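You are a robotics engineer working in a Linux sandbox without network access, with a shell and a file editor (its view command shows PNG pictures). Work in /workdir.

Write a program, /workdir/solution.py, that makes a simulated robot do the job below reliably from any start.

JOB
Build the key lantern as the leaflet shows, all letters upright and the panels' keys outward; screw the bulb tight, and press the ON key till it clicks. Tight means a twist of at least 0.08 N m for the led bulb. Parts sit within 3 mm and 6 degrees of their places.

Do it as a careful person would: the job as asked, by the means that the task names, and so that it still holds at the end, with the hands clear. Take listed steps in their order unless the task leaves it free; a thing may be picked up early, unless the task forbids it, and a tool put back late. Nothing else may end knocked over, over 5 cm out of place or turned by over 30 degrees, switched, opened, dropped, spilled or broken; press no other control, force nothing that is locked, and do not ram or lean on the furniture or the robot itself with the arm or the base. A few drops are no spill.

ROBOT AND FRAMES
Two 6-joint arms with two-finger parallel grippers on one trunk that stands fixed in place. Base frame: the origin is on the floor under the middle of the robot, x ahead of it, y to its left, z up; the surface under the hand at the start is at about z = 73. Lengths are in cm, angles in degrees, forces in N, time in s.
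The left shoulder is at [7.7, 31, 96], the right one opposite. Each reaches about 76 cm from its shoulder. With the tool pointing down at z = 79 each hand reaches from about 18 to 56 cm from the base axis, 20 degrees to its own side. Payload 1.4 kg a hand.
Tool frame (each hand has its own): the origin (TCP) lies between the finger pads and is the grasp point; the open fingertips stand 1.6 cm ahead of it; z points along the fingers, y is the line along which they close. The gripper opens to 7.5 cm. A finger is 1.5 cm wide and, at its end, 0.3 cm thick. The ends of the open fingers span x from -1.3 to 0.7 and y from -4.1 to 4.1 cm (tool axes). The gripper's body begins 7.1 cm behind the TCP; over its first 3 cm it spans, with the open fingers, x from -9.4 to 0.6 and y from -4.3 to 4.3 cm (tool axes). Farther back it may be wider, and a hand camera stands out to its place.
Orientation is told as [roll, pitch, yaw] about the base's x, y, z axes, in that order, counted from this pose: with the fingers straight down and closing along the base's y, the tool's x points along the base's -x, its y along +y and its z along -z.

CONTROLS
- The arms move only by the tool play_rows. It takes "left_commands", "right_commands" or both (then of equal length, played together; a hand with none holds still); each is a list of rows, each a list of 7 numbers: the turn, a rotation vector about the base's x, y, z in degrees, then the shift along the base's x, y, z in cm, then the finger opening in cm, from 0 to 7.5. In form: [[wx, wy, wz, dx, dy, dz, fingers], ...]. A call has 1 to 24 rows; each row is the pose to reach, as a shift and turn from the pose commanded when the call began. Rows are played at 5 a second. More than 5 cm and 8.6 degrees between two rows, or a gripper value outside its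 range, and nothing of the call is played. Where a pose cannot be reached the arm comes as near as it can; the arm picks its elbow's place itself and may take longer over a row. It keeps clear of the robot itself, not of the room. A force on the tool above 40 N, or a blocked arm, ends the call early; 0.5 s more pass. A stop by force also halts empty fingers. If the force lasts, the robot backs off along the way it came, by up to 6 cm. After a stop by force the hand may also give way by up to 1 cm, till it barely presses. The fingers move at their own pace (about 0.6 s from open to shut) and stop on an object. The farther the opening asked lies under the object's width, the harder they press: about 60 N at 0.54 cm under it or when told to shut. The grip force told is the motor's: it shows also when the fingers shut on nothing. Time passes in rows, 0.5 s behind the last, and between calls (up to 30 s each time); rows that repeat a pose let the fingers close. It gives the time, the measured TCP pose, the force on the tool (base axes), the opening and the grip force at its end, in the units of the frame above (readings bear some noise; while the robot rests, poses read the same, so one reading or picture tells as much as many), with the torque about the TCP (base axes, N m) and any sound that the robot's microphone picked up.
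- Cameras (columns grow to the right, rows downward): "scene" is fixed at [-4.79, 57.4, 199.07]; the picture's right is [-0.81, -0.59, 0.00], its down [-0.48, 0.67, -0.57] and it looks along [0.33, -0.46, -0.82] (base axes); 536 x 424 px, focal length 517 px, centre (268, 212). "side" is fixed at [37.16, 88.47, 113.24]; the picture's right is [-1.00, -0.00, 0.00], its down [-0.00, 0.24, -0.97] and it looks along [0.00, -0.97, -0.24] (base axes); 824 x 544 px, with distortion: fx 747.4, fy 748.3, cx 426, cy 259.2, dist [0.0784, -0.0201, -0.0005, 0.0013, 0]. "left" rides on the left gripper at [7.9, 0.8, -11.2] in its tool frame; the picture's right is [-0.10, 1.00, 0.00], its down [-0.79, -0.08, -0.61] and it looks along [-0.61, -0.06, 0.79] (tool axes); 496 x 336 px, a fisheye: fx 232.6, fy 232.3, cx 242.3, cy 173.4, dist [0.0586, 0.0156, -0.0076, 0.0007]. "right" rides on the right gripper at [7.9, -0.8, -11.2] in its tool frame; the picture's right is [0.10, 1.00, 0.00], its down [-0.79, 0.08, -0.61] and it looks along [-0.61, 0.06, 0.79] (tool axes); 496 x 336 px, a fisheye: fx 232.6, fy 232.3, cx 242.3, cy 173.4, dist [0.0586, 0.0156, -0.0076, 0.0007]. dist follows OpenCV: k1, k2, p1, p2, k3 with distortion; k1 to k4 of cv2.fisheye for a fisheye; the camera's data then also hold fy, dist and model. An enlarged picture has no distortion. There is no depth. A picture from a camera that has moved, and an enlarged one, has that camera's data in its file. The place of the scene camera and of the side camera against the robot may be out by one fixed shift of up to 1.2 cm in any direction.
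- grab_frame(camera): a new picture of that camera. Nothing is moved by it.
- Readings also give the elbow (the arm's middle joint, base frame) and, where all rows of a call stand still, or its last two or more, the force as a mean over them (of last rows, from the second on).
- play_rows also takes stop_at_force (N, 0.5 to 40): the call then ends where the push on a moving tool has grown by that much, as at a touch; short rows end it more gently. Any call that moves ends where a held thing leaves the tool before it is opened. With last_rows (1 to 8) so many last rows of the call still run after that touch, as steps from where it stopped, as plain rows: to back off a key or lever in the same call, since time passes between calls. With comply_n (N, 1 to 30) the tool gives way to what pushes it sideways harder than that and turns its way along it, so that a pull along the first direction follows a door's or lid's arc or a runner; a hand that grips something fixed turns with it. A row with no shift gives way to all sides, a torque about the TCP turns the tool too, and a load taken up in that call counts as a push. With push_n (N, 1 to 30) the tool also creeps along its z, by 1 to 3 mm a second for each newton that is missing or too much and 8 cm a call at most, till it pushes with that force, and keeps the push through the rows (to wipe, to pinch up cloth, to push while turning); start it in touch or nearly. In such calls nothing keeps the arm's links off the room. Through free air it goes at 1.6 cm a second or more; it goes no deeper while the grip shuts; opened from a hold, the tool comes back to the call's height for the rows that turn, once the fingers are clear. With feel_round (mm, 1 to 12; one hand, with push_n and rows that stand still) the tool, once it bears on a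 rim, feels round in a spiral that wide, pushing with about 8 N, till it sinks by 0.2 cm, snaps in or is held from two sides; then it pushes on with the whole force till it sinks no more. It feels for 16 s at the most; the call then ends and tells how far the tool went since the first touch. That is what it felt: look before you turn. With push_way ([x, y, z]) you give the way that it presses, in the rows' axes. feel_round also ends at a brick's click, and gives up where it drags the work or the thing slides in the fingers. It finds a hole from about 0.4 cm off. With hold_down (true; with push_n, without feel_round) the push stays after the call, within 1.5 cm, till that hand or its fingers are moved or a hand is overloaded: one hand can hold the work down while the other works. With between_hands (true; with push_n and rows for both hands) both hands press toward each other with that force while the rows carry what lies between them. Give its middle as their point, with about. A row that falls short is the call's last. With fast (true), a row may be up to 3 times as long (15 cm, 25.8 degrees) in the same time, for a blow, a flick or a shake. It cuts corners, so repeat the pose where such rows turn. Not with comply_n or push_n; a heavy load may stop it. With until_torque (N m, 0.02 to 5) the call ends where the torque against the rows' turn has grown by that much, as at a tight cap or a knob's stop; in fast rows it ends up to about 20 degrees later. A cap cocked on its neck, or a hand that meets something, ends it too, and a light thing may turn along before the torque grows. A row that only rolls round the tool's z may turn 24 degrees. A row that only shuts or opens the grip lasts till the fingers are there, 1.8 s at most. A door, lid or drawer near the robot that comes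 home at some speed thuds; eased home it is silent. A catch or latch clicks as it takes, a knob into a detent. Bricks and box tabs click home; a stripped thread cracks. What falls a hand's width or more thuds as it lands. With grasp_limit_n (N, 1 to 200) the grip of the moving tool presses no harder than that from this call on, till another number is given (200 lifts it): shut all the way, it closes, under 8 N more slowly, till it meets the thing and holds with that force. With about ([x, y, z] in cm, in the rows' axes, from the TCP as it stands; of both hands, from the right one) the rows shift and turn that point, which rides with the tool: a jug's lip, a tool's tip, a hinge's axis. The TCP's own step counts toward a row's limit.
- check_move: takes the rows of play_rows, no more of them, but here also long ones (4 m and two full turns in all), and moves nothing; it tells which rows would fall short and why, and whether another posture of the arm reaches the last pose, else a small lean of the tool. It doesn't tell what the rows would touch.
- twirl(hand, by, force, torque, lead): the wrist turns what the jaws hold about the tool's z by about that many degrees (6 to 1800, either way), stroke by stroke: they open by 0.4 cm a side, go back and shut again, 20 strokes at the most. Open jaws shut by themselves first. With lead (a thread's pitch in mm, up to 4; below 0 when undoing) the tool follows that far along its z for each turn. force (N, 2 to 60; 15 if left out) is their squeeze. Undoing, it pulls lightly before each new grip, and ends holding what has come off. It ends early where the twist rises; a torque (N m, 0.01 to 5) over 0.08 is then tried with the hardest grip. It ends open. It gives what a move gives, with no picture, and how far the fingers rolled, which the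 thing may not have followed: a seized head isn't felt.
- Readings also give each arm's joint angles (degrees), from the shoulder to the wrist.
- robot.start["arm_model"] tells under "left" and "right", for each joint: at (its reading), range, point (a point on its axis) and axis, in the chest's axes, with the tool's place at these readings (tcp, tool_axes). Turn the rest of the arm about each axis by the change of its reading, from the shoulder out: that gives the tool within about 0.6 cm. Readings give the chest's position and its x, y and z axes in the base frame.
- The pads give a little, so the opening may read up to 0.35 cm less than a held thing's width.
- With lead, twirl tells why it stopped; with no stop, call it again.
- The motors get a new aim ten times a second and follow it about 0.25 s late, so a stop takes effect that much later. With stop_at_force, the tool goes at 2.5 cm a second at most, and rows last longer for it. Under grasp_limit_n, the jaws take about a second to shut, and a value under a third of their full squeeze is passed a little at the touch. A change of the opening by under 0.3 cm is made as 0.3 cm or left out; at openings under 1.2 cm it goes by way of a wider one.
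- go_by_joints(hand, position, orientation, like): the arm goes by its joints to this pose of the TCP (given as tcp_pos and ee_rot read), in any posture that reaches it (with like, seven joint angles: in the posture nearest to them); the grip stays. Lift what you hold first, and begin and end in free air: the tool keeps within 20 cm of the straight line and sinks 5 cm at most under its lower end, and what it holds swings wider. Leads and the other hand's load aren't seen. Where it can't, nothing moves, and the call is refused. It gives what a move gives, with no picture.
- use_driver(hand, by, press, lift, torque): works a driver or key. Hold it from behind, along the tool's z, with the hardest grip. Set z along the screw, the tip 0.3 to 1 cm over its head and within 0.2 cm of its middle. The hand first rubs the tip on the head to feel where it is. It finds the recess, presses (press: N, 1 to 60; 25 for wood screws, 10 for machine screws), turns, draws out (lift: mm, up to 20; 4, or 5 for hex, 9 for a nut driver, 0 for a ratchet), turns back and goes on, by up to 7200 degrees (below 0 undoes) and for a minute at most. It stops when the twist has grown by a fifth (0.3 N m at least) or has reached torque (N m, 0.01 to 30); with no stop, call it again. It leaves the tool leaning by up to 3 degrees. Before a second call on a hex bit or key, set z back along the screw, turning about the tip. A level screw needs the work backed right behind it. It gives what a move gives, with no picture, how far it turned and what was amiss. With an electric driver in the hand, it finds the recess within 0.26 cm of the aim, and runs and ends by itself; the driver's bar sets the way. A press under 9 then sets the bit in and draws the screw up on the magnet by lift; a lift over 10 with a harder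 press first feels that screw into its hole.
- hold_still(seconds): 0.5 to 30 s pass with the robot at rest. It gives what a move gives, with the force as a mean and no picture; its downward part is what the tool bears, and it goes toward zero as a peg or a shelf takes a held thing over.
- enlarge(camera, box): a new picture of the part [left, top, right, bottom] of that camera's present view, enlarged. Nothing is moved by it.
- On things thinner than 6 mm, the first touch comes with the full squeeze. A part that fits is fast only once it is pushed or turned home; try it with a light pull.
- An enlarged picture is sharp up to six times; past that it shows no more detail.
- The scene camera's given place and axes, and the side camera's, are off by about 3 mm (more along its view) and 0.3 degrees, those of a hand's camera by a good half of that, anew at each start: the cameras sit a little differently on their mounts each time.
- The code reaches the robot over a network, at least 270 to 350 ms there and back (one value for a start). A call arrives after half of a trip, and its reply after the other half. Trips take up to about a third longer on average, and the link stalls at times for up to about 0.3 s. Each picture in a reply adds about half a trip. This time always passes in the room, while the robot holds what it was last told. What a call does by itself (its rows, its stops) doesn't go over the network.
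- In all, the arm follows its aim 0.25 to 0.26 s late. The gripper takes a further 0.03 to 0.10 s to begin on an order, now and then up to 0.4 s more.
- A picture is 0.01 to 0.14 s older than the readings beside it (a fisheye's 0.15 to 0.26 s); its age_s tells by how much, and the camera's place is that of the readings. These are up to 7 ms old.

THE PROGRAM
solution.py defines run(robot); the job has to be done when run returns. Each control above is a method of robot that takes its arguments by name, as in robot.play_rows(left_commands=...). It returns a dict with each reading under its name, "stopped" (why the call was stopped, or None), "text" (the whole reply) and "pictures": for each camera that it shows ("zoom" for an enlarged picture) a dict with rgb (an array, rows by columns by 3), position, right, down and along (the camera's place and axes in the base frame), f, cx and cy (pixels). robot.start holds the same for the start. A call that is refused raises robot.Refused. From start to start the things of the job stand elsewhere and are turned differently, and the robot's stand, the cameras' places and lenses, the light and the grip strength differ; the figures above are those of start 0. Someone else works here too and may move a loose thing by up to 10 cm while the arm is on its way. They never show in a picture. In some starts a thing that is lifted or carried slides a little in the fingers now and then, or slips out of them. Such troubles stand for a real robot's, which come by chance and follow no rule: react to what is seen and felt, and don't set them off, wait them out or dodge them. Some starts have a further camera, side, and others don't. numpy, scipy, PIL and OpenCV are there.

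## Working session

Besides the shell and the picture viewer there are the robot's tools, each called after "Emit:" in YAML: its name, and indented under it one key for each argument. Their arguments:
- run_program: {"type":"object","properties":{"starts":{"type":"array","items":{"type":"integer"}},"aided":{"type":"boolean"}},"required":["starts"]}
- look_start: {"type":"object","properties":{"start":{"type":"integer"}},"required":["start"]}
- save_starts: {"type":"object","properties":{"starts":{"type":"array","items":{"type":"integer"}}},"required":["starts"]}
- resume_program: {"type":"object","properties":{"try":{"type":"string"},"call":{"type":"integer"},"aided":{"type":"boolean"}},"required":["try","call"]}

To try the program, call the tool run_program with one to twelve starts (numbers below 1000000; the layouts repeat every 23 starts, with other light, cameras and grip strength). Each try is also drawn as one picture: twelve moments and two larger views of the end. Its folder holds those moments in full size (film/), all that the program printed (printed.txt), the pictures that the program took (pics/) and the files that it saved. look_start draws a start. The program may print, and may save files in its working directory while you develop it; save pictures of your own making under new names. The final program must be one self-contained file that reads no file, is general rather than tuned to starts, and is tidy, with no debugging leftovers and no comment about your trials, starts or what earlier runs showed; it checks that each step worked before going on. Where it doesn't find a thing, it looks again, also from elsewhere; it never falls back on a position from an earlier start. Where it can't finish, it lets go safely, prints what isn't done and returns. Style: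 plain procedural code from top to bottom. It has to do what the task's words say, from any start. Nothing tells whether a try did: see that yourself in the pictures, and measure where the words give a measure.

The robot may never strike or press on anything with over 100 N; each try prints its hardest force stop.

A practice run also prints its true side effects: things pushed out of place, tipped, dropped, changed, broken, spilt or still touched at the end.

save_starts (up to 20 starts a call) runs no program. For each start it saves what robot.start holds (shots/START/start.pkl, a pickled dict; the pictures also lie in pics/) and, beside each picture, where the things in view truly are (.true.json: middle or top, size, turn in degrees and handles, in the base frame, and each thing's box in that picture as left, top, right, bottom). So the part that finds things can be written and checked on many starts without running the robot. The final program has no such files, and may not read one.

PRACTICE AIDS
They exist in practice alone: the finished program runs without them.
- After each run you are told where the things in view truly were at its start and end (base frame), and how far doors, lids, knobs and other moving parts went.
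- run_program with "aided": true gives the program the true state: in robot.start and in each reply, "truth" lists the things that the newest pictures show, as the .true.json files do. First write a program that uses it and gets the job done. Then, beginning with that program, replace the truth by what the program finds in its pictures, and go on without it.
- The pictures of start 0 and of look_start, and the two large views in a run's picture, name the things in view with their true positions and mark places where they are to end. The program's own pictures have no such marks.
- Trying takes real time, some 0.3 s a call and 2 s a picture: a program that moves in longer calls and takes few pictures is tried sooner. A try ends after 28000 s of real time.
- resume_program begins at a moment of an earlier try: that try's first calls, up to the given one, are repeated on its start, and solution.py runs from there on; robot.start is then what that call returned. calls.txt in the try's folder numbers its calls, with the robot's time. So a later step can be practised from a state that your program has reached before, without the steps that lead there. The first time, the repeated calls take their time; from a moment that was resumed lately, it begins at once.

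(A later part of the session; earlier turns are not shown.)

Emit:
run_program:
  starts: [0,23]
  aided: true

```text
start 0: the program ran to its end; ended at 51 s after 29 calls; force stops 0; side effects: none; picture: runs/011_start0/film.png
truly, at the start (base frame, cm): lantern plinth middle [46.4, -10.2, 75.7], turned -80.0 degrees; frosted tube middle [57.2, 3.9, 77.9], turned 136.0 degrees; corner post middle [61.0, -36.8, 81.1], turned 82.0 degrees; corner post middle [60.2, -42.3, 81.1], turned -8.0 degrees; corner post middle [59.4, -47.9, 81.1], turned 82.0 degrees; corner post middle [58.6, -53.4, 81.1], turned 172.0 degrees; cream key panel middle [40.1, 20.3, 79.4], turned -92.0 degrees; red key panel middle [45.5, 20.1, 79.4], turned -92.0 degrees; cream key panel middle [56.3, 19.7, 79.4], turned -92.0 degrees; red key panel middle [50.9, 19.9, 79.4], turned -92.0 degrees; top frame middle [44.1, -36.0, 74.5], turned 111.0 degrees; lantern roof middle [43.6, -55.0, 75.5], turned -84.0 degrees; led bulb middle [40.6, 3.5, 75.2], turned -79.0 degrees; red keycap middle [60.5, -33.1, 74.6], turned 11.0 degrees; post board middle [51.2, -43.9, 74.5], turned -98.0 degrees; panel board middle [48.7, 15.0, 74.9], turned -92.0 degrees
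truly, at the end (base frame, cm): lantern plinth middle [38.0, -11.8, 75.7], turned -44.0 degrees; frosted tube middle [56.8, 3.8, 77.9], turned 136.0 degrees; corner post middle [61.0, -36.8, 81.1], turned 82.0 degrees; corner post middle [60.2, -42.3, 81.1], turned -8.0 degrees; corner post middle [59.4, -47.9, 81.1], turned 82.0 degrees; corner post middle [58.6, -53.4, 81.1], turned 172.0 degrees; cream key panel middle [39.8, 20.3, 79.4], turned -93.0 degrees; red key panel middle [45.2, 20.1, 79.4], turned -93.0 degrees; cream key panel middle [56.0, 19.6, 79.4], turned -93.0 degrees; red key panel middle [50.6, 19.8, 79.4], turned -93.0 degrees; top frame middle [44.1, -36.0, 74.5], turned 111.0 degrees; lantern roof middle [43.6, -55.0, 75.5], turned -84.0 degrees; led bulb middle [40.2, 3.2, 75.0], turned -80.0 degrees; red keycap middle [60.5, -33.1, 74.6], turned 11.0 degrees; panel board middle [48.3, 15.0, 74.9], turned -93.0 degrees; lantern leaflet middle [77.5, -18.3, 86.3], turned -89.0 degrees
grip None pos [43.87  8.38 76.97] err [ 0.07 -0.62  1.17 -1.2  -0.1  -0.51] 0.0 [-1.1, -0.3, 4.1] [('lantern plinth', [46.4, -10.2, 75.7], -80.0), ('panel board', [48.7, 15.0, 74.9], -92.0)]
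1 None pos [43.42  8.28 77.03] err [ 1.62 -0.72  1.03 -2.48 -2.6  -0.07] 0.0 [3.5, -0.8, 5.1] [('lantern plinth', [46.4, -10.2, 75.7], -80.0), ('panel board', [48.7, 15.0, 74.9], -92.0)]
2 None pos [42.45  8.21 77.07] err [ 2.65 -0.79  1.07 -2.35 -4.91  0.39] 0.0 [5.5, -0.8, 6.0] [('lantern plinth', [46.4, -10.2, 75.7], -80.0), ('panel board', [48.6, 15.0, 74.9], -92.0)]
3 None pos [40.34  8.3  76.95] err [ 2.54 -0.7   0.95 -1.86 -4.71  0.26] 0.0 [3.0, 0.1, 5.9] [('lantern plinth', [46.4, -10.2, 75.7], -80.0), ('panel board', [48.4, 15.0, 74.9], -93.0)]
4 None pos [36.22  8.98 75.63] err [ 0.42 -0.02 -0.37  0.3  -0.6  -0.37] 0.0 [2.5, -0.9, 1.0] [('lantern plinth', [46.4, -10.2, 75.7], -80.0), ('panel board', [48.4, 15.0, 74.9], -93.0)]
grip None pos [47.88 -9.09 79.59] err [ 0.28  0.11  0.99  0.51 -0.75  0.82] 2.4 [-1.9, -1.3, 2.4] [('lantern plinth', [46.4, -10.2, 75.7], -80.0), ('panel board', [48.3, 15.0, 74.9], -93.0)]
1 None pos [47.64 -8.87 79.68] err [ 2.04  0.33  1.08  2.   -3.48 -5.19] 2.38 [3.4, 0.6, 4.8] [('lantern plinth', [46.4, -10.2, 75.7], -80.0), ('panel board', [48.3, 15.0, 74.9], -93.0)]
2 None pos [46.34 -8.46 79.68] err [ 2.74  0.74  1.08  2.88 -4.8  -4.38] 2.38 [5.1, 1.9, 3.4] [('lantern plinth', [45.4, -10.0, 75.7], -69.0), ('panel board', [48.3, 15.0, 74.9], -93.0)]
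3 None pos [44.52 -7.98 79.68] err [ 2.92  1.22  1.08  3.45 -4.94 -3.29] 2.38 [6.0, 2.2, 3.3] [('lantern plinth', [43.8, -9.7, 75.7], -58.0), ('panel board', [48.3, 15.0, 74.9], -93.0)]
4 None pos [42.51 -7.64 79.66] err [ 2.91  1.56  1.06  4.23 -5.09 -3.4 ] 2.38 [6.9, 2.6, 3.8] [('lantern plinth', [42.0, -9.6, 75.7], -48.0), ('panel board', [48.3, 15.0, 74.9], -93.0)]
lift None pos [39.06 -9.64 80.39] err [-0.54 -0.44 -2.61 -0.84  2.15 -0.57] 2.38 [1.6, 1.0, -6.8] [('lantern plinth', [38.0, -11.8, 76.5], -44.0), ('panel board', [48.3, 15.0, 74.9], -93.0)]
down None pos [38.97 -9.82 79.53] err [-0.63 -0.62  0.93 -1.4   1.32 -0.77] 2.38 [-2.4, -0.7, 4.7] [('lantern plinth', [38.0, -11.8, 75.8], -44.0), ('panel board', [48.3, 15.0, 74.9], -93.0)]

start 23: the program ran to its end; ended at 204 s after 259 calls; force stops 0; side effects: none; picture: runs/011_start23/film.png
truly, at the start (base frame, cm): lantern plinth middle [46.4, -10.2, 75.7], turned -80.0 degrees; frosted tube middle [57.2, 3.9, 77.9], turned 136.0 degrees; corner post middle [61.0, -36.8, 81.1], turned 82.0 degrees; corner post middle [60.2, -42.3, 81.1], turned -8.0 degrees; corner post middle [59.4, -47.9, 81.1], turned 82.0 degrees; corner post middle [58.6, -53.4, 81.1], turned 172.0 degrees; cream key panel middle [40.1, 20.3, 79.4], turned -92.0 degrees; red key panel middle [45.5, 20.1, 79.4], turned -92.0 degrees; cream key panel middle [56.3, 19.7, 79.4], turned -92.0 degrees; red key panel middle [50.9, 19.9, 79.4], turned -92.0 degrees; top frame middle [44.1, -36.0, 74.5], turned 111.0 degrees; lantern roof middle [43.6, -55.0, 75.5], turned -84.0 degrees; led bulb middle [40.6, 3.5, 75.2], turned -79.0 degrees; red keycap middle [60.5, -33.1, 74.6], turned 11.0 degrees;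 post board middle [51.2, -43.9, 74.5], turned -98.0 degrees; panel board middle [48.7, 15.0, 74.9], turned -92.0 degrees
truly, at the end (base frame, cm): lantern plinth middle [46.4, -10.2, 75.7], turned -80.0 degrees; frosted tube middle [57.2, 3.9, 77.9], turned 136.0 degrees; corner post middle [61.0, -36.8, 81.1], turned 82.0 degrees; corner post middle [60.2, -42.3, 81.1], turned -8.0 degrees; corner post middle [59.4, -47.9, 81.1], turned 82.0 degrees; corner post middle [58.6, -53.4, 81.1], turned 172.0 degrees; cream key panel middle [40.1, 20.3, 79.4], turned -92.0 degrees; red key panel middle [45.5, 20.1, 79.4], turned -92.0 degrees; cream key panel middle [56.3, 19.7, 79.4], turned -92.0 degrees; red key panel middle [50.9, 19.9, 79.4], turned -92.0 degrees; top frame middle [44.1, -36.0, 74.5], turned 111.0 degrees; lantern roof middle [43.6, -55.0, 75.5], turned -84.0 degrees; led bulb middle [40.6, 3.5, 75.2], turned -79.0 degrees; red keycap middle [60.5, -33.1, 74.6], turned 11.0 degrees; panel board middle [48.7, 15.0, 74.9], turned -92.0 degrees; lantern leaflet middle [77.5, -18.3, 86.3], turned -89.0 degrees
```

```bash
cd /workdir && ls dev runs && cat dev/kin.py dev/ex.py
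```

```text
dev:
__pycache__
a1.py
a2.py
a3.py
armerr.pkl
ex.py
feas.py
feas2.py
kin.py
mont.py
vis0.py

runs:
003_start8
004_start0
005_start0
006_start0
007_start0
008_start0
008_start7
009_start0
010_start0
011_start0
011_start23
import numpy as np
from scipy.spatial.transform import Rotation as Rot
DOWN=np.diag([-1.,1.,-1.])
def pose(R=None,p=(0,0,0)):
    T=np.eye(4)
    if R is not None: T[:3,:3]=R
    T[:3,3]=p
    return T
def rv(v): return Rot.from_rotvec(np.asarray(v,float),degrees=True).as_matrix()
def vr(R): return Rot.from_matrix(R).as_rotvec(degrees=True)
def inv(T): return pose(T[:3,:3].T,-T[:3,:3].T@T[:3,3])
def read(r,h): return pose(Rot.from_euler('xyz',r[h+'_ee_rot'],degrees=True).as_matrix()@DOWN,r[h+'_tcp_pos'])
def fk_model(m,q):
    T=np.eye(4)
    for a,p,ax,qq in zip(m['at'],m['point'],m['axis'],q):
        ax=np.array(ax,float)
        if not ax.any(): continue
        R=rv(ax/np.linalg.norm(ax)*(qq-a)); T=T@pose(R,np.array(p)-R@p)
    return pose(None,(0,0,96))@T@pose(np.array(m['tool_axes']).T,m['tcp'])
LO=np.array([-148,-88,2,-88,2,-118.]); HI=np.array([173,118,175,88,178,118.])
MIR=np.diag([1.,-1,1,1])
FA=np.degrees(np.arctan2(6,24.5)); FL=np.hypot(6,24.5)
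def fk(h,q):
    R=rv([0,0,-q[0]]); p=np.array([6,30,96.])+R@[2,0,0]
    R=R@rv([0,q[1],0]); p=p+R@[0,0,26.4]
    R=R@rv([0,q[2]-90,0]); p=p+R@[24.5,0,6]
    R=R@rv([0,q[3]-90,0]); p=p+R@[0,0,-7.4]
    R=R@rv([q[4]-90,0,0])@rv([0,0,q[5]])@DOWN
    T=pose(R,p+R@[4.4,0,16.63])
    return T if h=='left' else MIR@T@MIR
def ik(h,T):
    if h=='right': T=MIR@T@MIR
    R=T[:3,:3]; w=T[:3,3]-R@[4.4,0,16.63]-[6,30,96]
    az=np.degrees(np.arctan2(w[1],w[0]))
    a,b,c=Rot.from_matrix(rv([0,0,-az])@R@DOWN).as_euler('YXZ',degrees=True)
    r=np.hypot(w[0],w[1])-2+7.4*np.sin(np.radians(a)); z=w[2]+7.4*np.cos(np.radians(a))
    d=np.hypot(r,z); cs=(d*d-26.4**2-FL**2)/(2*26.4*FL)
    if abs(cs)>1: return None
    e=np.arccos(cs)
    q2=np.degrees(np.arctan2(r,z)-np.arctan2(FL*np.sin(e),26.4+FL*np.cos(e)))
    q4=np.degrees(e)+FA
    q=np.array([-az,q2,q4,a+180-q2-q4,b+90,c])
    return q if (q>=LO).all() and (q<=HI).all() else None
def tool(p,pitch=0,yaw=0,spin=0):
    return pose(rv([0,0,yaw])@rv([0,-pitch,0])@rv([0,0,spin])@DOWN,p)
from kin import *
from PIL import Image
import time, pickle
np.set_printoptions(precision=2,suppress=True,linewidth=200)
class Bot:
    def __init__(s,robot):
        s.r=robot; s.last=robot.start; s.cmd={h:read(robot.start,h) for h in('left','right')}; s.g={h:robot.start[h+'_gripper_width'] for h in s.cmd}
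    def play(s,h,Ts,g=None,**k):
        if g is not None: s.g[h]=g
        for i in range(0,len(Ts),24):
            c=s.cmd[h]
            rows=[[*map(float,vr(T[:3,:3]@c[:3,:3].T)),*map(float,T[:3,3]-c[:3,3]),float(s.g[h])] for T in Ts[i:i+24]]
            s.last=s.r.play_rows(**{h+'_commands':rows},**k); s.cmd[h]=Ts[i:i+24][-1]
            if s.last['stopped']: print('STOP',s.last['stopped']); break
        return s.last
    def line(s,h,T,g=None,step=3,hold=0,**k):
        A=s.cmd[h]; w=vr(T[:3,:3]@A[:3,:3].T); d=T[:3,3]-A[:3,3]
        n=int(max(np.linalg.norm(w)/(step*2),np.linalg.norm(d)/step))+1
        return s.play(h,[pose(rv(w*t)@A[:3,:3],A[:3,3]+d*t) for t in np.arange(1,n+1)/n]+[T]*hold,g,**k)
    def joint(s,h,T,g=None):
        a=ik(h,s.cmd[h]); b=ik(h,T); assert b is not None,T
        n=int(np.abs(a-b).max()/3.5)+1
        return s.play(h,[fk(h,a+(b-a)*t) for t in np.arange(1,n+1)/n],g)
    def err(s,h):
        M=read(s.last,h); c=s.cmd[h]
        return np.r_[M[:3,3]-c[:3,3],vr(M[:3,:3]@c[:3,:3].T)]
    def pic(s,cam,name,box=None):
        r=s.r.grab_frame(camera=cam) if box is None else s.r.enlarge(camera=cam,box=[float(b) for b in box])
        p=list(r['pictures'].values())[0]
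        Image.fromarray(p['rgb']).save(name+'.png'); pickle.dump((p,s.last if 'pictures' not in s.last else {k:v for k,v in s.last.items() if k!='pictures'},r.get('truth')),open(name+'.pkl','wb'))
        return p
def campose(p): return pose(np.array([p['right'],p['down'],p['along']]).T,p['position'])
def proj(p,X,C=None):
    C=campose(p) if C is None else C
    Y=(np.atleast_2d(X)-C[:3,3])@C[:3,:3]; xy=Y[:,:2]/Y[:,2:]
    if p.get('model')=='fisheye':
        r=np.hypot(Y[:,0],Y[:,1])+1e-9; t=np.arctan2(r,Y[:,2]); k=p['dist']
        xy=Y[:,:2]*(t*(1+k[0]*t**2+k[1]*t**4+k[2]*t**6+k[3]*t**8)/r)[:,None]
    elif 'dist' in p:
        r2=(xy**2).sum(1); k=p['dist']; xy=xy*(1+k[0]*r2+k[1]*r2**2)[:,None]
    return xy*[p['f'],p.get('fy',p['f'])]+[p['cx'],p['cy']]
def zoom(b,cam,name,X,rad):
    p=b.r.start['pictures'][cam]; C=campose(p)
    if cam in b.cmd: C=read(b.last,cam)@inv(read(b.r.start,cam))@C
    u=proj(p,X,C)[0]; s=rad*p['f']/np.linalg.norm(np.array(X)-C[:3,3]); H,W=p['rgb'].shape[:2]
    return b.pic(cam,name,[max(0,u[0]-s),max(0,u[1]-s),min(W,u[0]+s),min(H,u[1]+s)])
```

```bash
cd /workdir && cat dev/vis0.py && cat dev/a1.py && cat dev/feas.py && cat solution.py
```

```text
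from ex import *
import cv2
from scipy.spatial import ConvexHull
def put(T,X): return np.asarray(X,float)@T[:3,:3].T+T[:3,3]
def rect(w,d,z,x=0,y=0): return np.array([[x+a*w/2,y+b*d/2,z] for a,b in((1,1),(-1,1),(-1,-1),(1,-1))])
def circ(r,z,x=0,y=0,n=32):
    a=np.arange(n)*2*np.pi/n; return np.c_[x+r*np.cos(a),y+r*np.sin(a),np.full(n,z)]
def loop(P): return np.stack([P,np.roll(P,-1,0)],1)
def wire(A,B): return np.concatenate([loop(A),loop(B),np.stack([A,B],1)])
def hull(*P): return np.unique(ConvexHull(np.concatenate(P)).equations.round(5),axis=0)
def plinth(h=3,hole=1.05,ri=.65,ro=1.25,rc=2.1,hc=.8,ht=2.4,sy=-8.4,sw=1.5,sh=.4,st=.5,sz=1.1):
    A,B=rect(14,17.2,-h,0,-1.6),rect(14,17.2,0,0,-1.6)
    L=[wire(A,B)]+[loop(rect(hole,hole,0,*c[:2])) for c in rect(10,10,0)]+[loop(circ(ri,ht)),loop(circ(ro,ht)),loop(circ(ro,hc)),loop(circ(rc,0)),loop(rect(sw,sw,0,0,sy)),wire(rect(st,st,sh,0,sy),rect(st,st,sz,0,sy))]
    return dict(lines=np.concatenate(L),solids=[hull(A,B),hull(circ(ro,0),circ(ro,ht)),hull(circ(rc,0),circ(rc,hc*.6),circ(rc-.3,hc)),hull(rect(sw,sw,0,0,sy),rect(sw,sw,sh,0,sy)),hull(rect(st,st,sh,0,sy),rect(st,st,sz,0,sy))])
def samples(lines,step):
    d=lines[:,1]-lines[:,0]; l=np.linalg.norm(d,axis=1); n=np.maximum(np.round(l/step),1).astype(int)
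    i=np.repeat(np.arange(len(n)),n); t=(np.arange(len(i))-np.repeat(np.cumsum(n)-n,n)+.5)/n[i]
    return i,t
def hidden(X,eye,solids,shrink=.03):
    out=np.zeros(len(X),bool); D=eye-X
    for P in solids:
        a=X@P[:,:3].T+P[:,3]+shrink; b=D@P[:,:3].T; t=-a/np.where(np.abs(b)<1e-9,1e-9,b)
        out|=np.where(b<0,t,0).max(1)<np.where(b>=0,t,1).min(1)
    return out
def prep(p,s=1.0):
    return cv2.GaussianBlur(np.sqrt(p['rgb'].astype(np.float32)+4)*8,(0,0),s)
def search(img,u,n,reach):
    k=np.arange(-reach-1,reach+2); t=np.c_[-n[:,1],n[:,0]]; pr=0
    for s in(-2,0,2):
        q=(u+s*t)[:,None]+k[None,:,None]*n[:,None]-.5
        pr=pr+cv2.remap(img,q[...,0].astype(np.float32),q[...,1].astype(np.float32),cv2.INTER_LINEAR,borderMode=cv2.BORDER_REPLICATE)/3
    return np.linalg.norm(pr[:,2:]-pr[:,:-2],axis=2)/2
def assoc(p,img,M,shape,reach,step=.25):
    """M: object in camera frame"""
    L=shape['lines']; i,t=samples(L,step); X=L[i,0]+t[:,None]*(L[i,1]-L[i,0]); D=L[i,1]-L[i,0]; D/=np.linalg.norm(D,axis=1)[:,None]
    ok=~hidden(X,inv(M)[:3,3],shape['solids'])
    u=pr(p,put(M,X)); d=pr(p,put(M,X+.01*D))-u; d/=np.linalg.norm(d,axis=1)[:,None]; n=np.c_[d[:,1],-d[:,0]]
    H,W=img.shape[:2]; ok&=(u[:,0]>3)&(u[:,0]<W-3)&(u[:,1]>3)&(u[:,1]<H-3)
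    i,t,u,n=i[ok],t[ok],u[ok],n[ok]
    g=search(img,u,n,reach); k=np.arange(-reach,reach+1)
    pk=(g[:,1:-1]>=g[:,2:])&(g[:,1:-1]>g[:,:-2])
    sc=pk*np.minimum(g[:,1:-1],6)*np.exp(-.5*(k[1:-1]/(reach/2))**2); j=sc.argmax(1)+1; r=np.arange(len(j))
    a,b,c=g[r,j-1],g[r,j],g[r,j+1]; off=k[j]+np.clip(.5*(a-c)/np.minimum(a-2*b+c,-1e-6),-.5,.5)
    w=np.clip((b-1)/3,0,1)*(sc.max(1)>0)
    return i,t,u+off[:,None]*n,n,w
def pr(p,Y): return Y[:,:2]/Y[:,2:]*p['f']+[p['cx'],p['cy']]
def mv(M,x): return M@pose(rv(x[:3]),x[3:6])
from scipy.optimize import least_squares
def fitdims(ps,Ms,fun,par,free,reaches=(12,8,5,4,3),sig=None):
    Ms=list(Ms); par=dict(par); imgs=[prep(p) for p in ps]
    for reach in reaches:
        A=[assoc(p,im,M,fun(**par),reach) for p,im,M in zip(ps,imgs,Ms)]
        def res(x):
            L=fun(**{**par,**{k:par[k]+v for k,v in zip(free,x)}})['lines'] if free else L0; out=[]
            for m,(p,M,(i,t,u,n,w)) in enumerate(zip(ps,Ms,A)):
                X=L[i,0]+t[:,None]*(L[i,1]-L[i,0]); y=x[len(free)+6*m:][:6]
                out+=[w*((pr(p,put(mv(M,y),X))-u)*n).sum(1),y*.3]
            return np.concatenate(out+[x[:len(free)]*2])
        L0=fun(**par)['lines']
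        s=least_squares(res,np.zeros(len(free)+6*len(ps)),loss='cauchy',f_scale=reach/4,max_nfev=8)
        for k,v in zip(free,s.x): par[k]+=v
        Ms=[mv(M,s.x[len(free)+6*m:][:6]) for m,M in enumerate(Ms)]
    return Ms,par
def draw(p,M,shape,im=None,col=(0,255,0),k=2):
    if im is None: im=cv2.resize(p['rgb'],None,fx=k,fy=k,interpolation=cv2.INTER_CUBIC)
    L=shape['lines']; i,t=samples(L,.15); X=L[i,0]+t[:,None]*(L[i,1]-L[i,0]); X=X[~hidden(X,inv(M)[:3,3],shape['solids'])]
    for u in pr(p,put(M,X)): cv2.circle(im,tuple(int(v) for v in (u*k-.5)*16),12,col,-1,cv2.LINE_AA,4)
    return im
def ld(n): return pickle.load(open('/workdir/runs/'+n+'.pkl','rb'))
def pnp(p,X,U):
    K=np.array([[p['f'],0,p['cx']],[0,p['f'],p['cy']],[0,0,1]])
    ok,r,t=cv2.solvePnP(np.array(X,float),np.array(U,float),K,None,flags=cv2.SOLVEPNP_SQPNP)
    return pose(cv2.Rodrigues(r)[0],t.ravel())
def show(ims,cols=2):
    h=max(m.shape[0] for m in ims); w=max(m.shape[1] for m in ims); W=np.zeros((h*((len(ims)+cols-1)//cols),w*cols,3),np.uint8)
    for i,m in enumerate(ims): W[i//cols*h:i//cols*h+m.shape[0],i%cols*w:i%cols*w+m.shape[1]]=m
    Image.fromarray(W).save('/workdir/m.png')
from vis0 import *
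import glob,re
def plinth2(**k): 
    s=plinth(h=3,hole=1.04,ri=.7,ro=1.3,rc=2.13,hc=.8,ht=2.2,sy=-8.5,sw=1.4,sh=.5,st=.5,sz=1.0); return s
S=plinth2()
def coarse(p,M,shape,R=90):
    img=prep(p,2.5); gx=cv2.Sobel(img,cv2.CV_32F,1,0)/8; gy=cv2.Sobel(img,cv2.CV_32F,0,1)/8
    maps=[]
    for b in range(12):
        a=b*np.pi/12; g=np.linalg.norm(gx*np.cos(a)+gy*np.sin(a),axis=2)-np.linalg.norm(-gx*np.sin(a)+gy*np.cos(a),axis=2)
        maps.append(np.pad(cv2.dilate(np.clip(g,0,4),np.ones((5,5))),R+300))
    maps=np.array(maps); best=[]
    for rz in range(-6,7,2):
      for sc in (-1,0,1):
        N=M@pose(rv([0,0,rz]),[0,0,sc])
        L=shape['lines']; i,t=samples(L,.5); X=L[i,0]+t[:,None]*(L[i,1]-L[i,0]); D=L[i,1]-L[i,0]
        ok=~hidden(X,inv(N)[:3,3],shape['solids']); u=pr(p,put(N,X)); d=pr(p,put(N,X+.001*D))-u
        b=np.round((np.arctan2(d[:,1],d[:,0])+np.pi/2)/np.pi*12).astype(int)%12; u=u.astype(int)+300
        ok&=(u>0).all(1)&(u<1090).all(1)
        s=sum(maps[k,y:y+2*R:2,x:x+2*R:2] for k,(x,y) in zip(b[ok],u[ok])); j=np.unravel_index(s.argmax(),s.shape)
        best.append((s.max(),N,np.array(j[::-1])*2-R))
    s,N,sh=max(best,key=lambda b:b[0]); c=N[:3,3]; e=c/c[2]+np.r_[sh/p['f'],0]
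    return pose(Rot.align_vectors([e],[c])[0].as_matrix())@N
if __name__=='__main__':
  out=[]
  for run,W in [('008_start0',(46.4,-10.2,-80)),('009_start0',(46.4,-10.2,-80)),('008_start7',(48.8,-5.9,-76))]:
    W=pose(rv([0,0,W[2]]),[W[0],W[1],76.2])@pose(None,[0,1.6,0])
    for f in sorted(glob.glob(f'/workdir/runs/{run}/*.pkl'),key=lambda f:__import__('os').path.getmtime(f)):
        n=f.split('/')[-1][:-4]
        if n=='log': continue
        p,r,_=pickle.load(open(f,'rb')); h='left' if 'left' in n else 'right'
        C0=campose(p); M=coarse(p,inv(C0)@W,S)
        (M,),_=fitdims([p],[M],plinth2,{},[],(14,8,5,3))
        i,t,u,nn,w=assoc(p,prep(p),M,S,3); L=S['lines']; X=L[i,0]+t[:,None]*(L[i,1]-L[i,0]); e=((pr(p,put(M,X))-u)*nn).sum(1)
        q=np.mean((w>.5)&(abs(e)<1))
        T0=read(r,h); T=W@inv(M)@inv(C0)@T0
        out.append((run,n,h,np.delete(r[h+'_joint angles'],2),T0,T,q))
        print(run[2:],n,'%.2f'%q,T[:3,3]-T0[:3,3],vr(T[:3,:3]@T0[:3,:3].T),out[-1][3].round())
  pickle.dump(out,open('/workdir/dev/armerr.pkl','wb'))
from kin import *
import json,glob
def truth(s):
    th={}
    for s2 in (s,s+23):
      for f in glob.glob(f'/workdir/shots/{s2}/pics/*.true.json'):
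        for t in json.load(open(f))['things']:
            if not any(u['name']==t['name'] and np.linalg.norm(np.subtract(u['centre'],t['centre']))<2 for u in th.values()): th[len(th)]=t
    return list(th.values())
def ikv(h,T):
    if h=='right': T=MIR@T@MIR
    R=T[...,:3,:3]; w=T[...,:3,3]-R@[4.4,0,16.63]-[6,30,96]
    az=np.arctan2(w[...,1],w[...,0]); c,s=np.cos(az)[...,None],np.sin(az)[...,None]
    M=np.stack([c*R[...,0,:]+s*R[...,1,:],c*R[...,1,:]-s*R[...,0,:],R[...,2,:]],-2)*[-1,1,-1]
    a=np.arctan2(M[...,0,2],M[...,2,2]); b=-np.arcsin(np.clip(M[...,1,2],-1,1)); cc=np.arctan2(M[...,1,0],M[...,1,1])
    r=np.hypot(w[...,0],w[...,1])-2+7.4*np.sin(a); z=w[...,2]+7.4*np.cos(a); d=np.hypot(r,z)
    e=np.arccos(np.clip((d*d-26.4**2-FL**2)/(2*26.4*FL),-1,1))
    q2=np.arctan2(r,z)-np.arctan2(FL*np.sin(e),26.4+FL*np.cos(e)); q4=e+np.radians(FA)
    q=np.degrees(np.stack([-az,q2,q4,a+np.pi-q2-q4,b+np.pi/2,cc],-1))
    m=np.minimum(np.minimum(q-LO,HI-q).min(-1),(26.4+FL-d)*4)
    return q,m
def P(t,z=None): 
    c=np.array(t['centre'],float)
    if z is not None: c[2]=z
    return pose(rv([0,0,t['yaw']]),c)
def up(T,z): return pose(None,[0,0,z])@T
def margin(h,Ts): return np.min([ikv(h,T)[1] for T in Ts],0)
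if __name__=='__main__':
  for s in range(23):
    th=truth(s); g=lambda n:[t for t in th if n in t['name']]
    L=P(g('plinth')[0],76.2)@pose(None,[0,1.6,0])
    tl=np.arange(-35,66,5); spec=[(sp,a,x) for sp in (0,180) for a in tl for x in (-2,0,2)]
    G=np.array([pose(None,[x,0,10])@tool([0,0,0],a,sp) for sp,a,x in spec])
    line=''
    for k in range(4):
        Tg=L@pose(rv([0,0,90*k]))@pose(None,[0,-5,0]); best=[]
        for t in sorted(g('cream' if k%2==0 else 'red key p'),key=lambda t:t['centre'][0]):
            A=P(t,73.9); m=np.minimum(margin('left',[A@G,up(A,4)@G]),margin('left',[Tg@G,up(Tg,12.8)@G])); i=m.argmax()
            best.append('%3.0f@%3d'%(m[i],spec[i][1]))
        line+=' '.join(best)+' |'
    G=np.array([tool([0,0,9.7],a,sp) for sp in (0,90,180,270) for a in tl]); M=np.zeros((4,4))
    for i,t in enumerate(g('corner post')):
        for k in range(4):
            Tg=L@pose(rv([0,0,90*k]))@pose(None,[5,5,0]); A=P(t,76)
            M[i,k]=np.minimum(margin('right',[A@G,up(A,3)@G]),margin('right',[Tg@G,up(Tg,3)@G])).max()
    import itertools
    pm=max(min(M[i,p[i]] for i in range(4)) for p in itertools.permutations(range(4)))
    print('%2d'%s,L[:2,3].round(),'%4d'%g('plinth')[0]['yaw'],line,'posts %.0f'%pm)
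import sys,os; sys.path.insert(0,'/workdir/dev')
from ex import *
def run(robot):
    b=Bot(robot)
    def st(h,n): print(n,b.last['stopped'],'pos',read(b.last,h)[:3,3],'err',b.err(h),b.last[h+'_gripper_width'],b.last[h+'_force'],[(t['name'],t['centre'],t['yaw']) for t in b.last['truth'] if 'plinth' in t['name'] or 'panel board' in t['name']])
    if os.getcwd().endswith('start0'):
        h='left'
        b.joint(h,tool([43.8,9,90],5,0),5.0); b.line(h,tool([43.8,9,75.8],5,0),hold=2); b.pic('left','a',[120,60,370,330]); b.pic('scene','s0',[120,150,320,320])
        b.play(h,[b.cmd[h]]*5,0); st(h,'grip')
        for k in range(1,5): b.line(h,tool([43.8-2*k,9,76],5,0),hold=2); st(h,k)
        b.play(h,[b.cmd[h]]*4,5.0); b.line(h,tool([37,9,92],5,0)); b.joint(h,tool([28,40,98],0,0))
        h='right'
        b.joint(h,tool([47.6,-9.2,90],12,28),5.0); b.line(h,tool([47.6,-9.2,78.6],12,28),hold=2); b.pic('right','b',[120,60,370,330])
        b.play(h,[b.cmd[h]]*5,0); st(h,'grip')
        for k in range(1,5): b.line(h,tool([47.6-2*k,-9.2,78.6],12,28+10*k),hold=2); st(h,k); b.pic('scene',f's{k}',[120,150,320,320])
        b.line(h,tool([39.6,-9.2,83],12,68),hold=3); st(h,'lift');b.pic('scene','s5',[120,150,320,320])
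        b.line(h,tool([39.6,-9.2,78.6],12,68),hold=3); st(h,'down')
        b.play(h,[b.cmd[h]]*4,5.0); b.line(h,tool([39.6,-9.2,92],12,68))
    else:
        h='right'; T=tool([42,-12,90],15,26); b.joint(h,T); q0=ik(h,T); log=[]
        for j in range(6):
            A=[.8,2,1.8,1.8,1.8,1.8][j]
            d=np.zeros(6); d[j]=-A*2; b.play(h,[fk(h,q0+d)]*2)
            for k in list(np.linspace(-1,1,11))+list(np.linspace(.8,-1,10)):
                d[j]=k*A; b.play(h,[fk(h,q0+d)]); p=robot.enlarge(camera=h,box=[200,30,320,120])['pictures']['zoom']
                log.append((j,q0+d,b.last,p))
        pickle.dump(log,open('log.pkl','wb'))
```

View /workdir/start0/pics/000_scene.png

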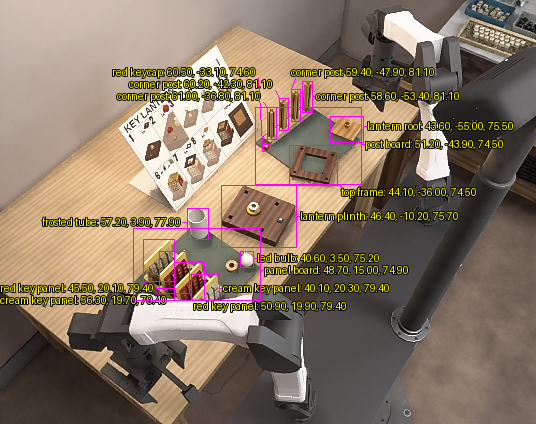

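View /workdir/start0/pics/000_side.png

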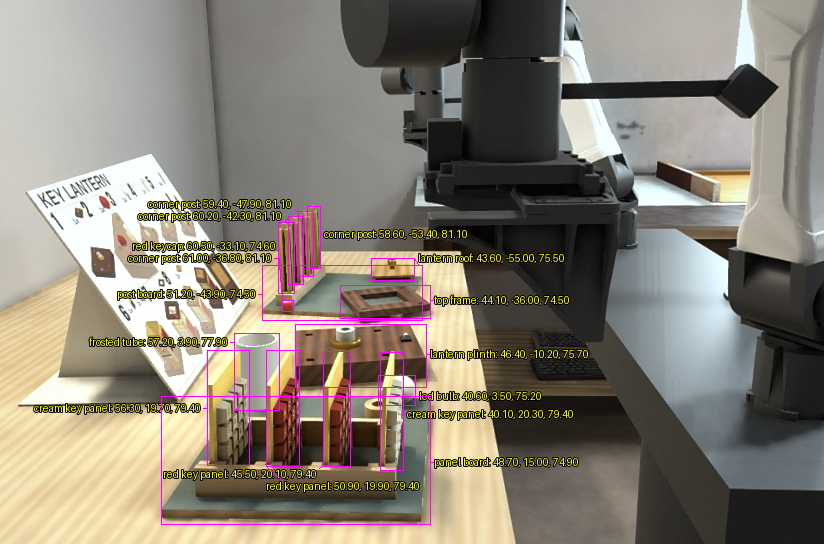

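```bash
cd /workdir && ls runs/007_start0 runs/010_start0 runs/008_start0 | head -150 && cat dev/mont.py && cat dev/a2.py
```

```text
runs/007_start0:
calls.txt
d_bulb.pkl
d_bulb.png
d_frame.pkl
d_frame.png
d_pan.pkl
d_pan.png
d_pbot.pkl
d_pbot.png
d_plinth.pkl
d_plinth.png
d_ptop.pkl
d_ptop.png
d_rack.pkl
d_rack.png
d_roof.pkl
d_roof.png
film
film.png
l_bulb0.pkl
l_bulb0.png
l_pan0.pkl
l_pan0.png
l_pan1.pkl
l_pan1.png
pics
printed.txt
r_frame0.pkl
r_frame0.png
r_key0.pkl
r_key0.png
r_plinth0.pkl
r_plinth0.png
r_plinth1.pkl
r_plinth1.png
r_roof0.pkl
r_roof0.png
r_sw0.pkl
r_sw0.png
s_bulb.pkl
s_bulb.png
s_frame.pkl
s_frame.png
s_pan.pkl
s_pan.png
s_plinth.pkl
s_plinth.png
s_post.pkl
s_post.png
solution.py

runs/008_start0:
calls.txt
film
film.png
pics
printed.txt
right0.pkl
right0.png
right1.pkl
right1.png
right10.pkl
right10.png
right11.pkl
right11.png
right12.pkl
right12.png
right13.pkl
right13.png
right14.pkl
right14.png
right15.pkl
right15.png
right16.pkl
right16.png
right17.pkl
right17.png
right18.pkl
right18.png
right19.pkl
right19.png
right2.pkl
right2.png
right20.pkl
right20.png
right21.pkl
right21.png
right3.pkl
right3.png
right4.pkl
right4.png
right5.pkl
right5.png
right6.pkl
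right6.png
right7.pkl
right7.png
right8.pkl
right8.png
right9.pkl
right9.png
solution.py

runs/010_start0:
a.pkl
a.png
ah.pkl
ah.png
az.pkl
az.png
b.pkl
b.png
bh.pkl
bh.png
bz.pkl
bz.png
c.pkl
c.png
calls.txt
ch.pkl
ch.png
cz.pkl
cz.png
d.pkl
d.png
dh.pkl
dh.png
dz.pkl
dz.png
e.pkl
e.png
eh.pkl
eh.png
film
film.png
pics
printed.txt
s.pkl
s.png
solution.py
import sys
from PIL import Image, ImageDraw
def mont(files,out,cols=3,scale=1.0):
    ims=[Image.open(f).convert('RGB') for f in files]
    ims=[m.resize((int(m.width*scale),int(m.height*scale)),Image.LANCZOS) for m in ims]
    w=max(m.width for m in ims); h=max(m.height for m in ims)
    W=Image.new('RGB',(w*min(cols,len(ims)),h*((len(ims)+cols-1)//cols)))
    for i,m in enumerate(ims):
        W.paste(m,(i%cols*w,i//cols*h)); ImageDraw.Draw(W).text((i%cols*w+3,i//cols*h+3),files[i].split('/')[-1][:-4],fill=(0,255,255))
    W.save(out)
if __name__=='__main__':
    mont(sys.argv[3:],'/workdir/m.png',int(sys.argv[1]),float(sys.argv[2]))
from vis0 import *
out=pickle.load(open('armerr.pkl','rb'))
def grav(q):
    a=np.radians(q[1]); b=np.radians(q[1]+q[2]-13.8); c=np.radians(q[1]+q[2]+q[3]); cb=np.cos(np.radians(q[4]-90))
    t3=np.sin(c)*cb*.15*1.0; t2=t3+np.sin(b)*.25*1.8; t1=t2+np.sin(a)*.264*3
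    return np.array([t1,t2,t3])
def mk(h,q,x):
    dq=x[:6].copy(); dq[1:4]+=x[6:9]*grav(q)
    B=pose(None,[48,-8,76])
    return B@pose(rv(x[9:12]),x[12:15])@inv(B)@fk(h,q+dq)@pose(rv(x[15:18]),x[18:21])
for name,sig in [('off+sag+world+cam',[2]*6+[2]*3+[.01,.01,.4,.05,.05,.02]+[.2]*3+[.2]*3),('nosag',[2]*6+[.001]*3+[.01,.01,.4,.05,.05,.02]+[.2]*3+[.2]*3),('all free',[2]*6+[2]*3+[1]*6+[1]*6)]:
 print(name)
 for st,h in [('0','right'),('0','left'),('7','right')]:
    D=[o for o in out if o[0][-1]==st and o[2]==h and o[6]>.6]
    Q=[ik(h,o[4]) if ik(h,o[4]) is not None else o[3] for o in D]
    def res(x):
        R=[]
        for o,q in zip(D,Q):
            T=mk(h,q,x); R.append(np.r_[(T[:3,3]-o[5][:3,3])/.1,vr(T[:3,:3]@o[5][:3,:3].T)/.15])
        return np.r_[np.ravel(R),x/sig]
    s=least_squares(res,np.zeros(21)); R=s.fun[:-21].reshape(-1,6)*[.1,.1,.1,.15,.15,.15]
    print(st,h,len(D),'rms',R.std(0),'\n   ',s.x)
    if name[0]=='o' and 0: print(R)
```

```bash
cd /workdir && python dev/mont.py 4 0.9 runs/007_start0/{d_bulb,d_frame,d_pan,d_pbot,d_ptop,d_rack,d_roof,d_plinth,l_bulb0,l_pan0,r_key0,r_sw0}.png
```

```text
(no output)
```

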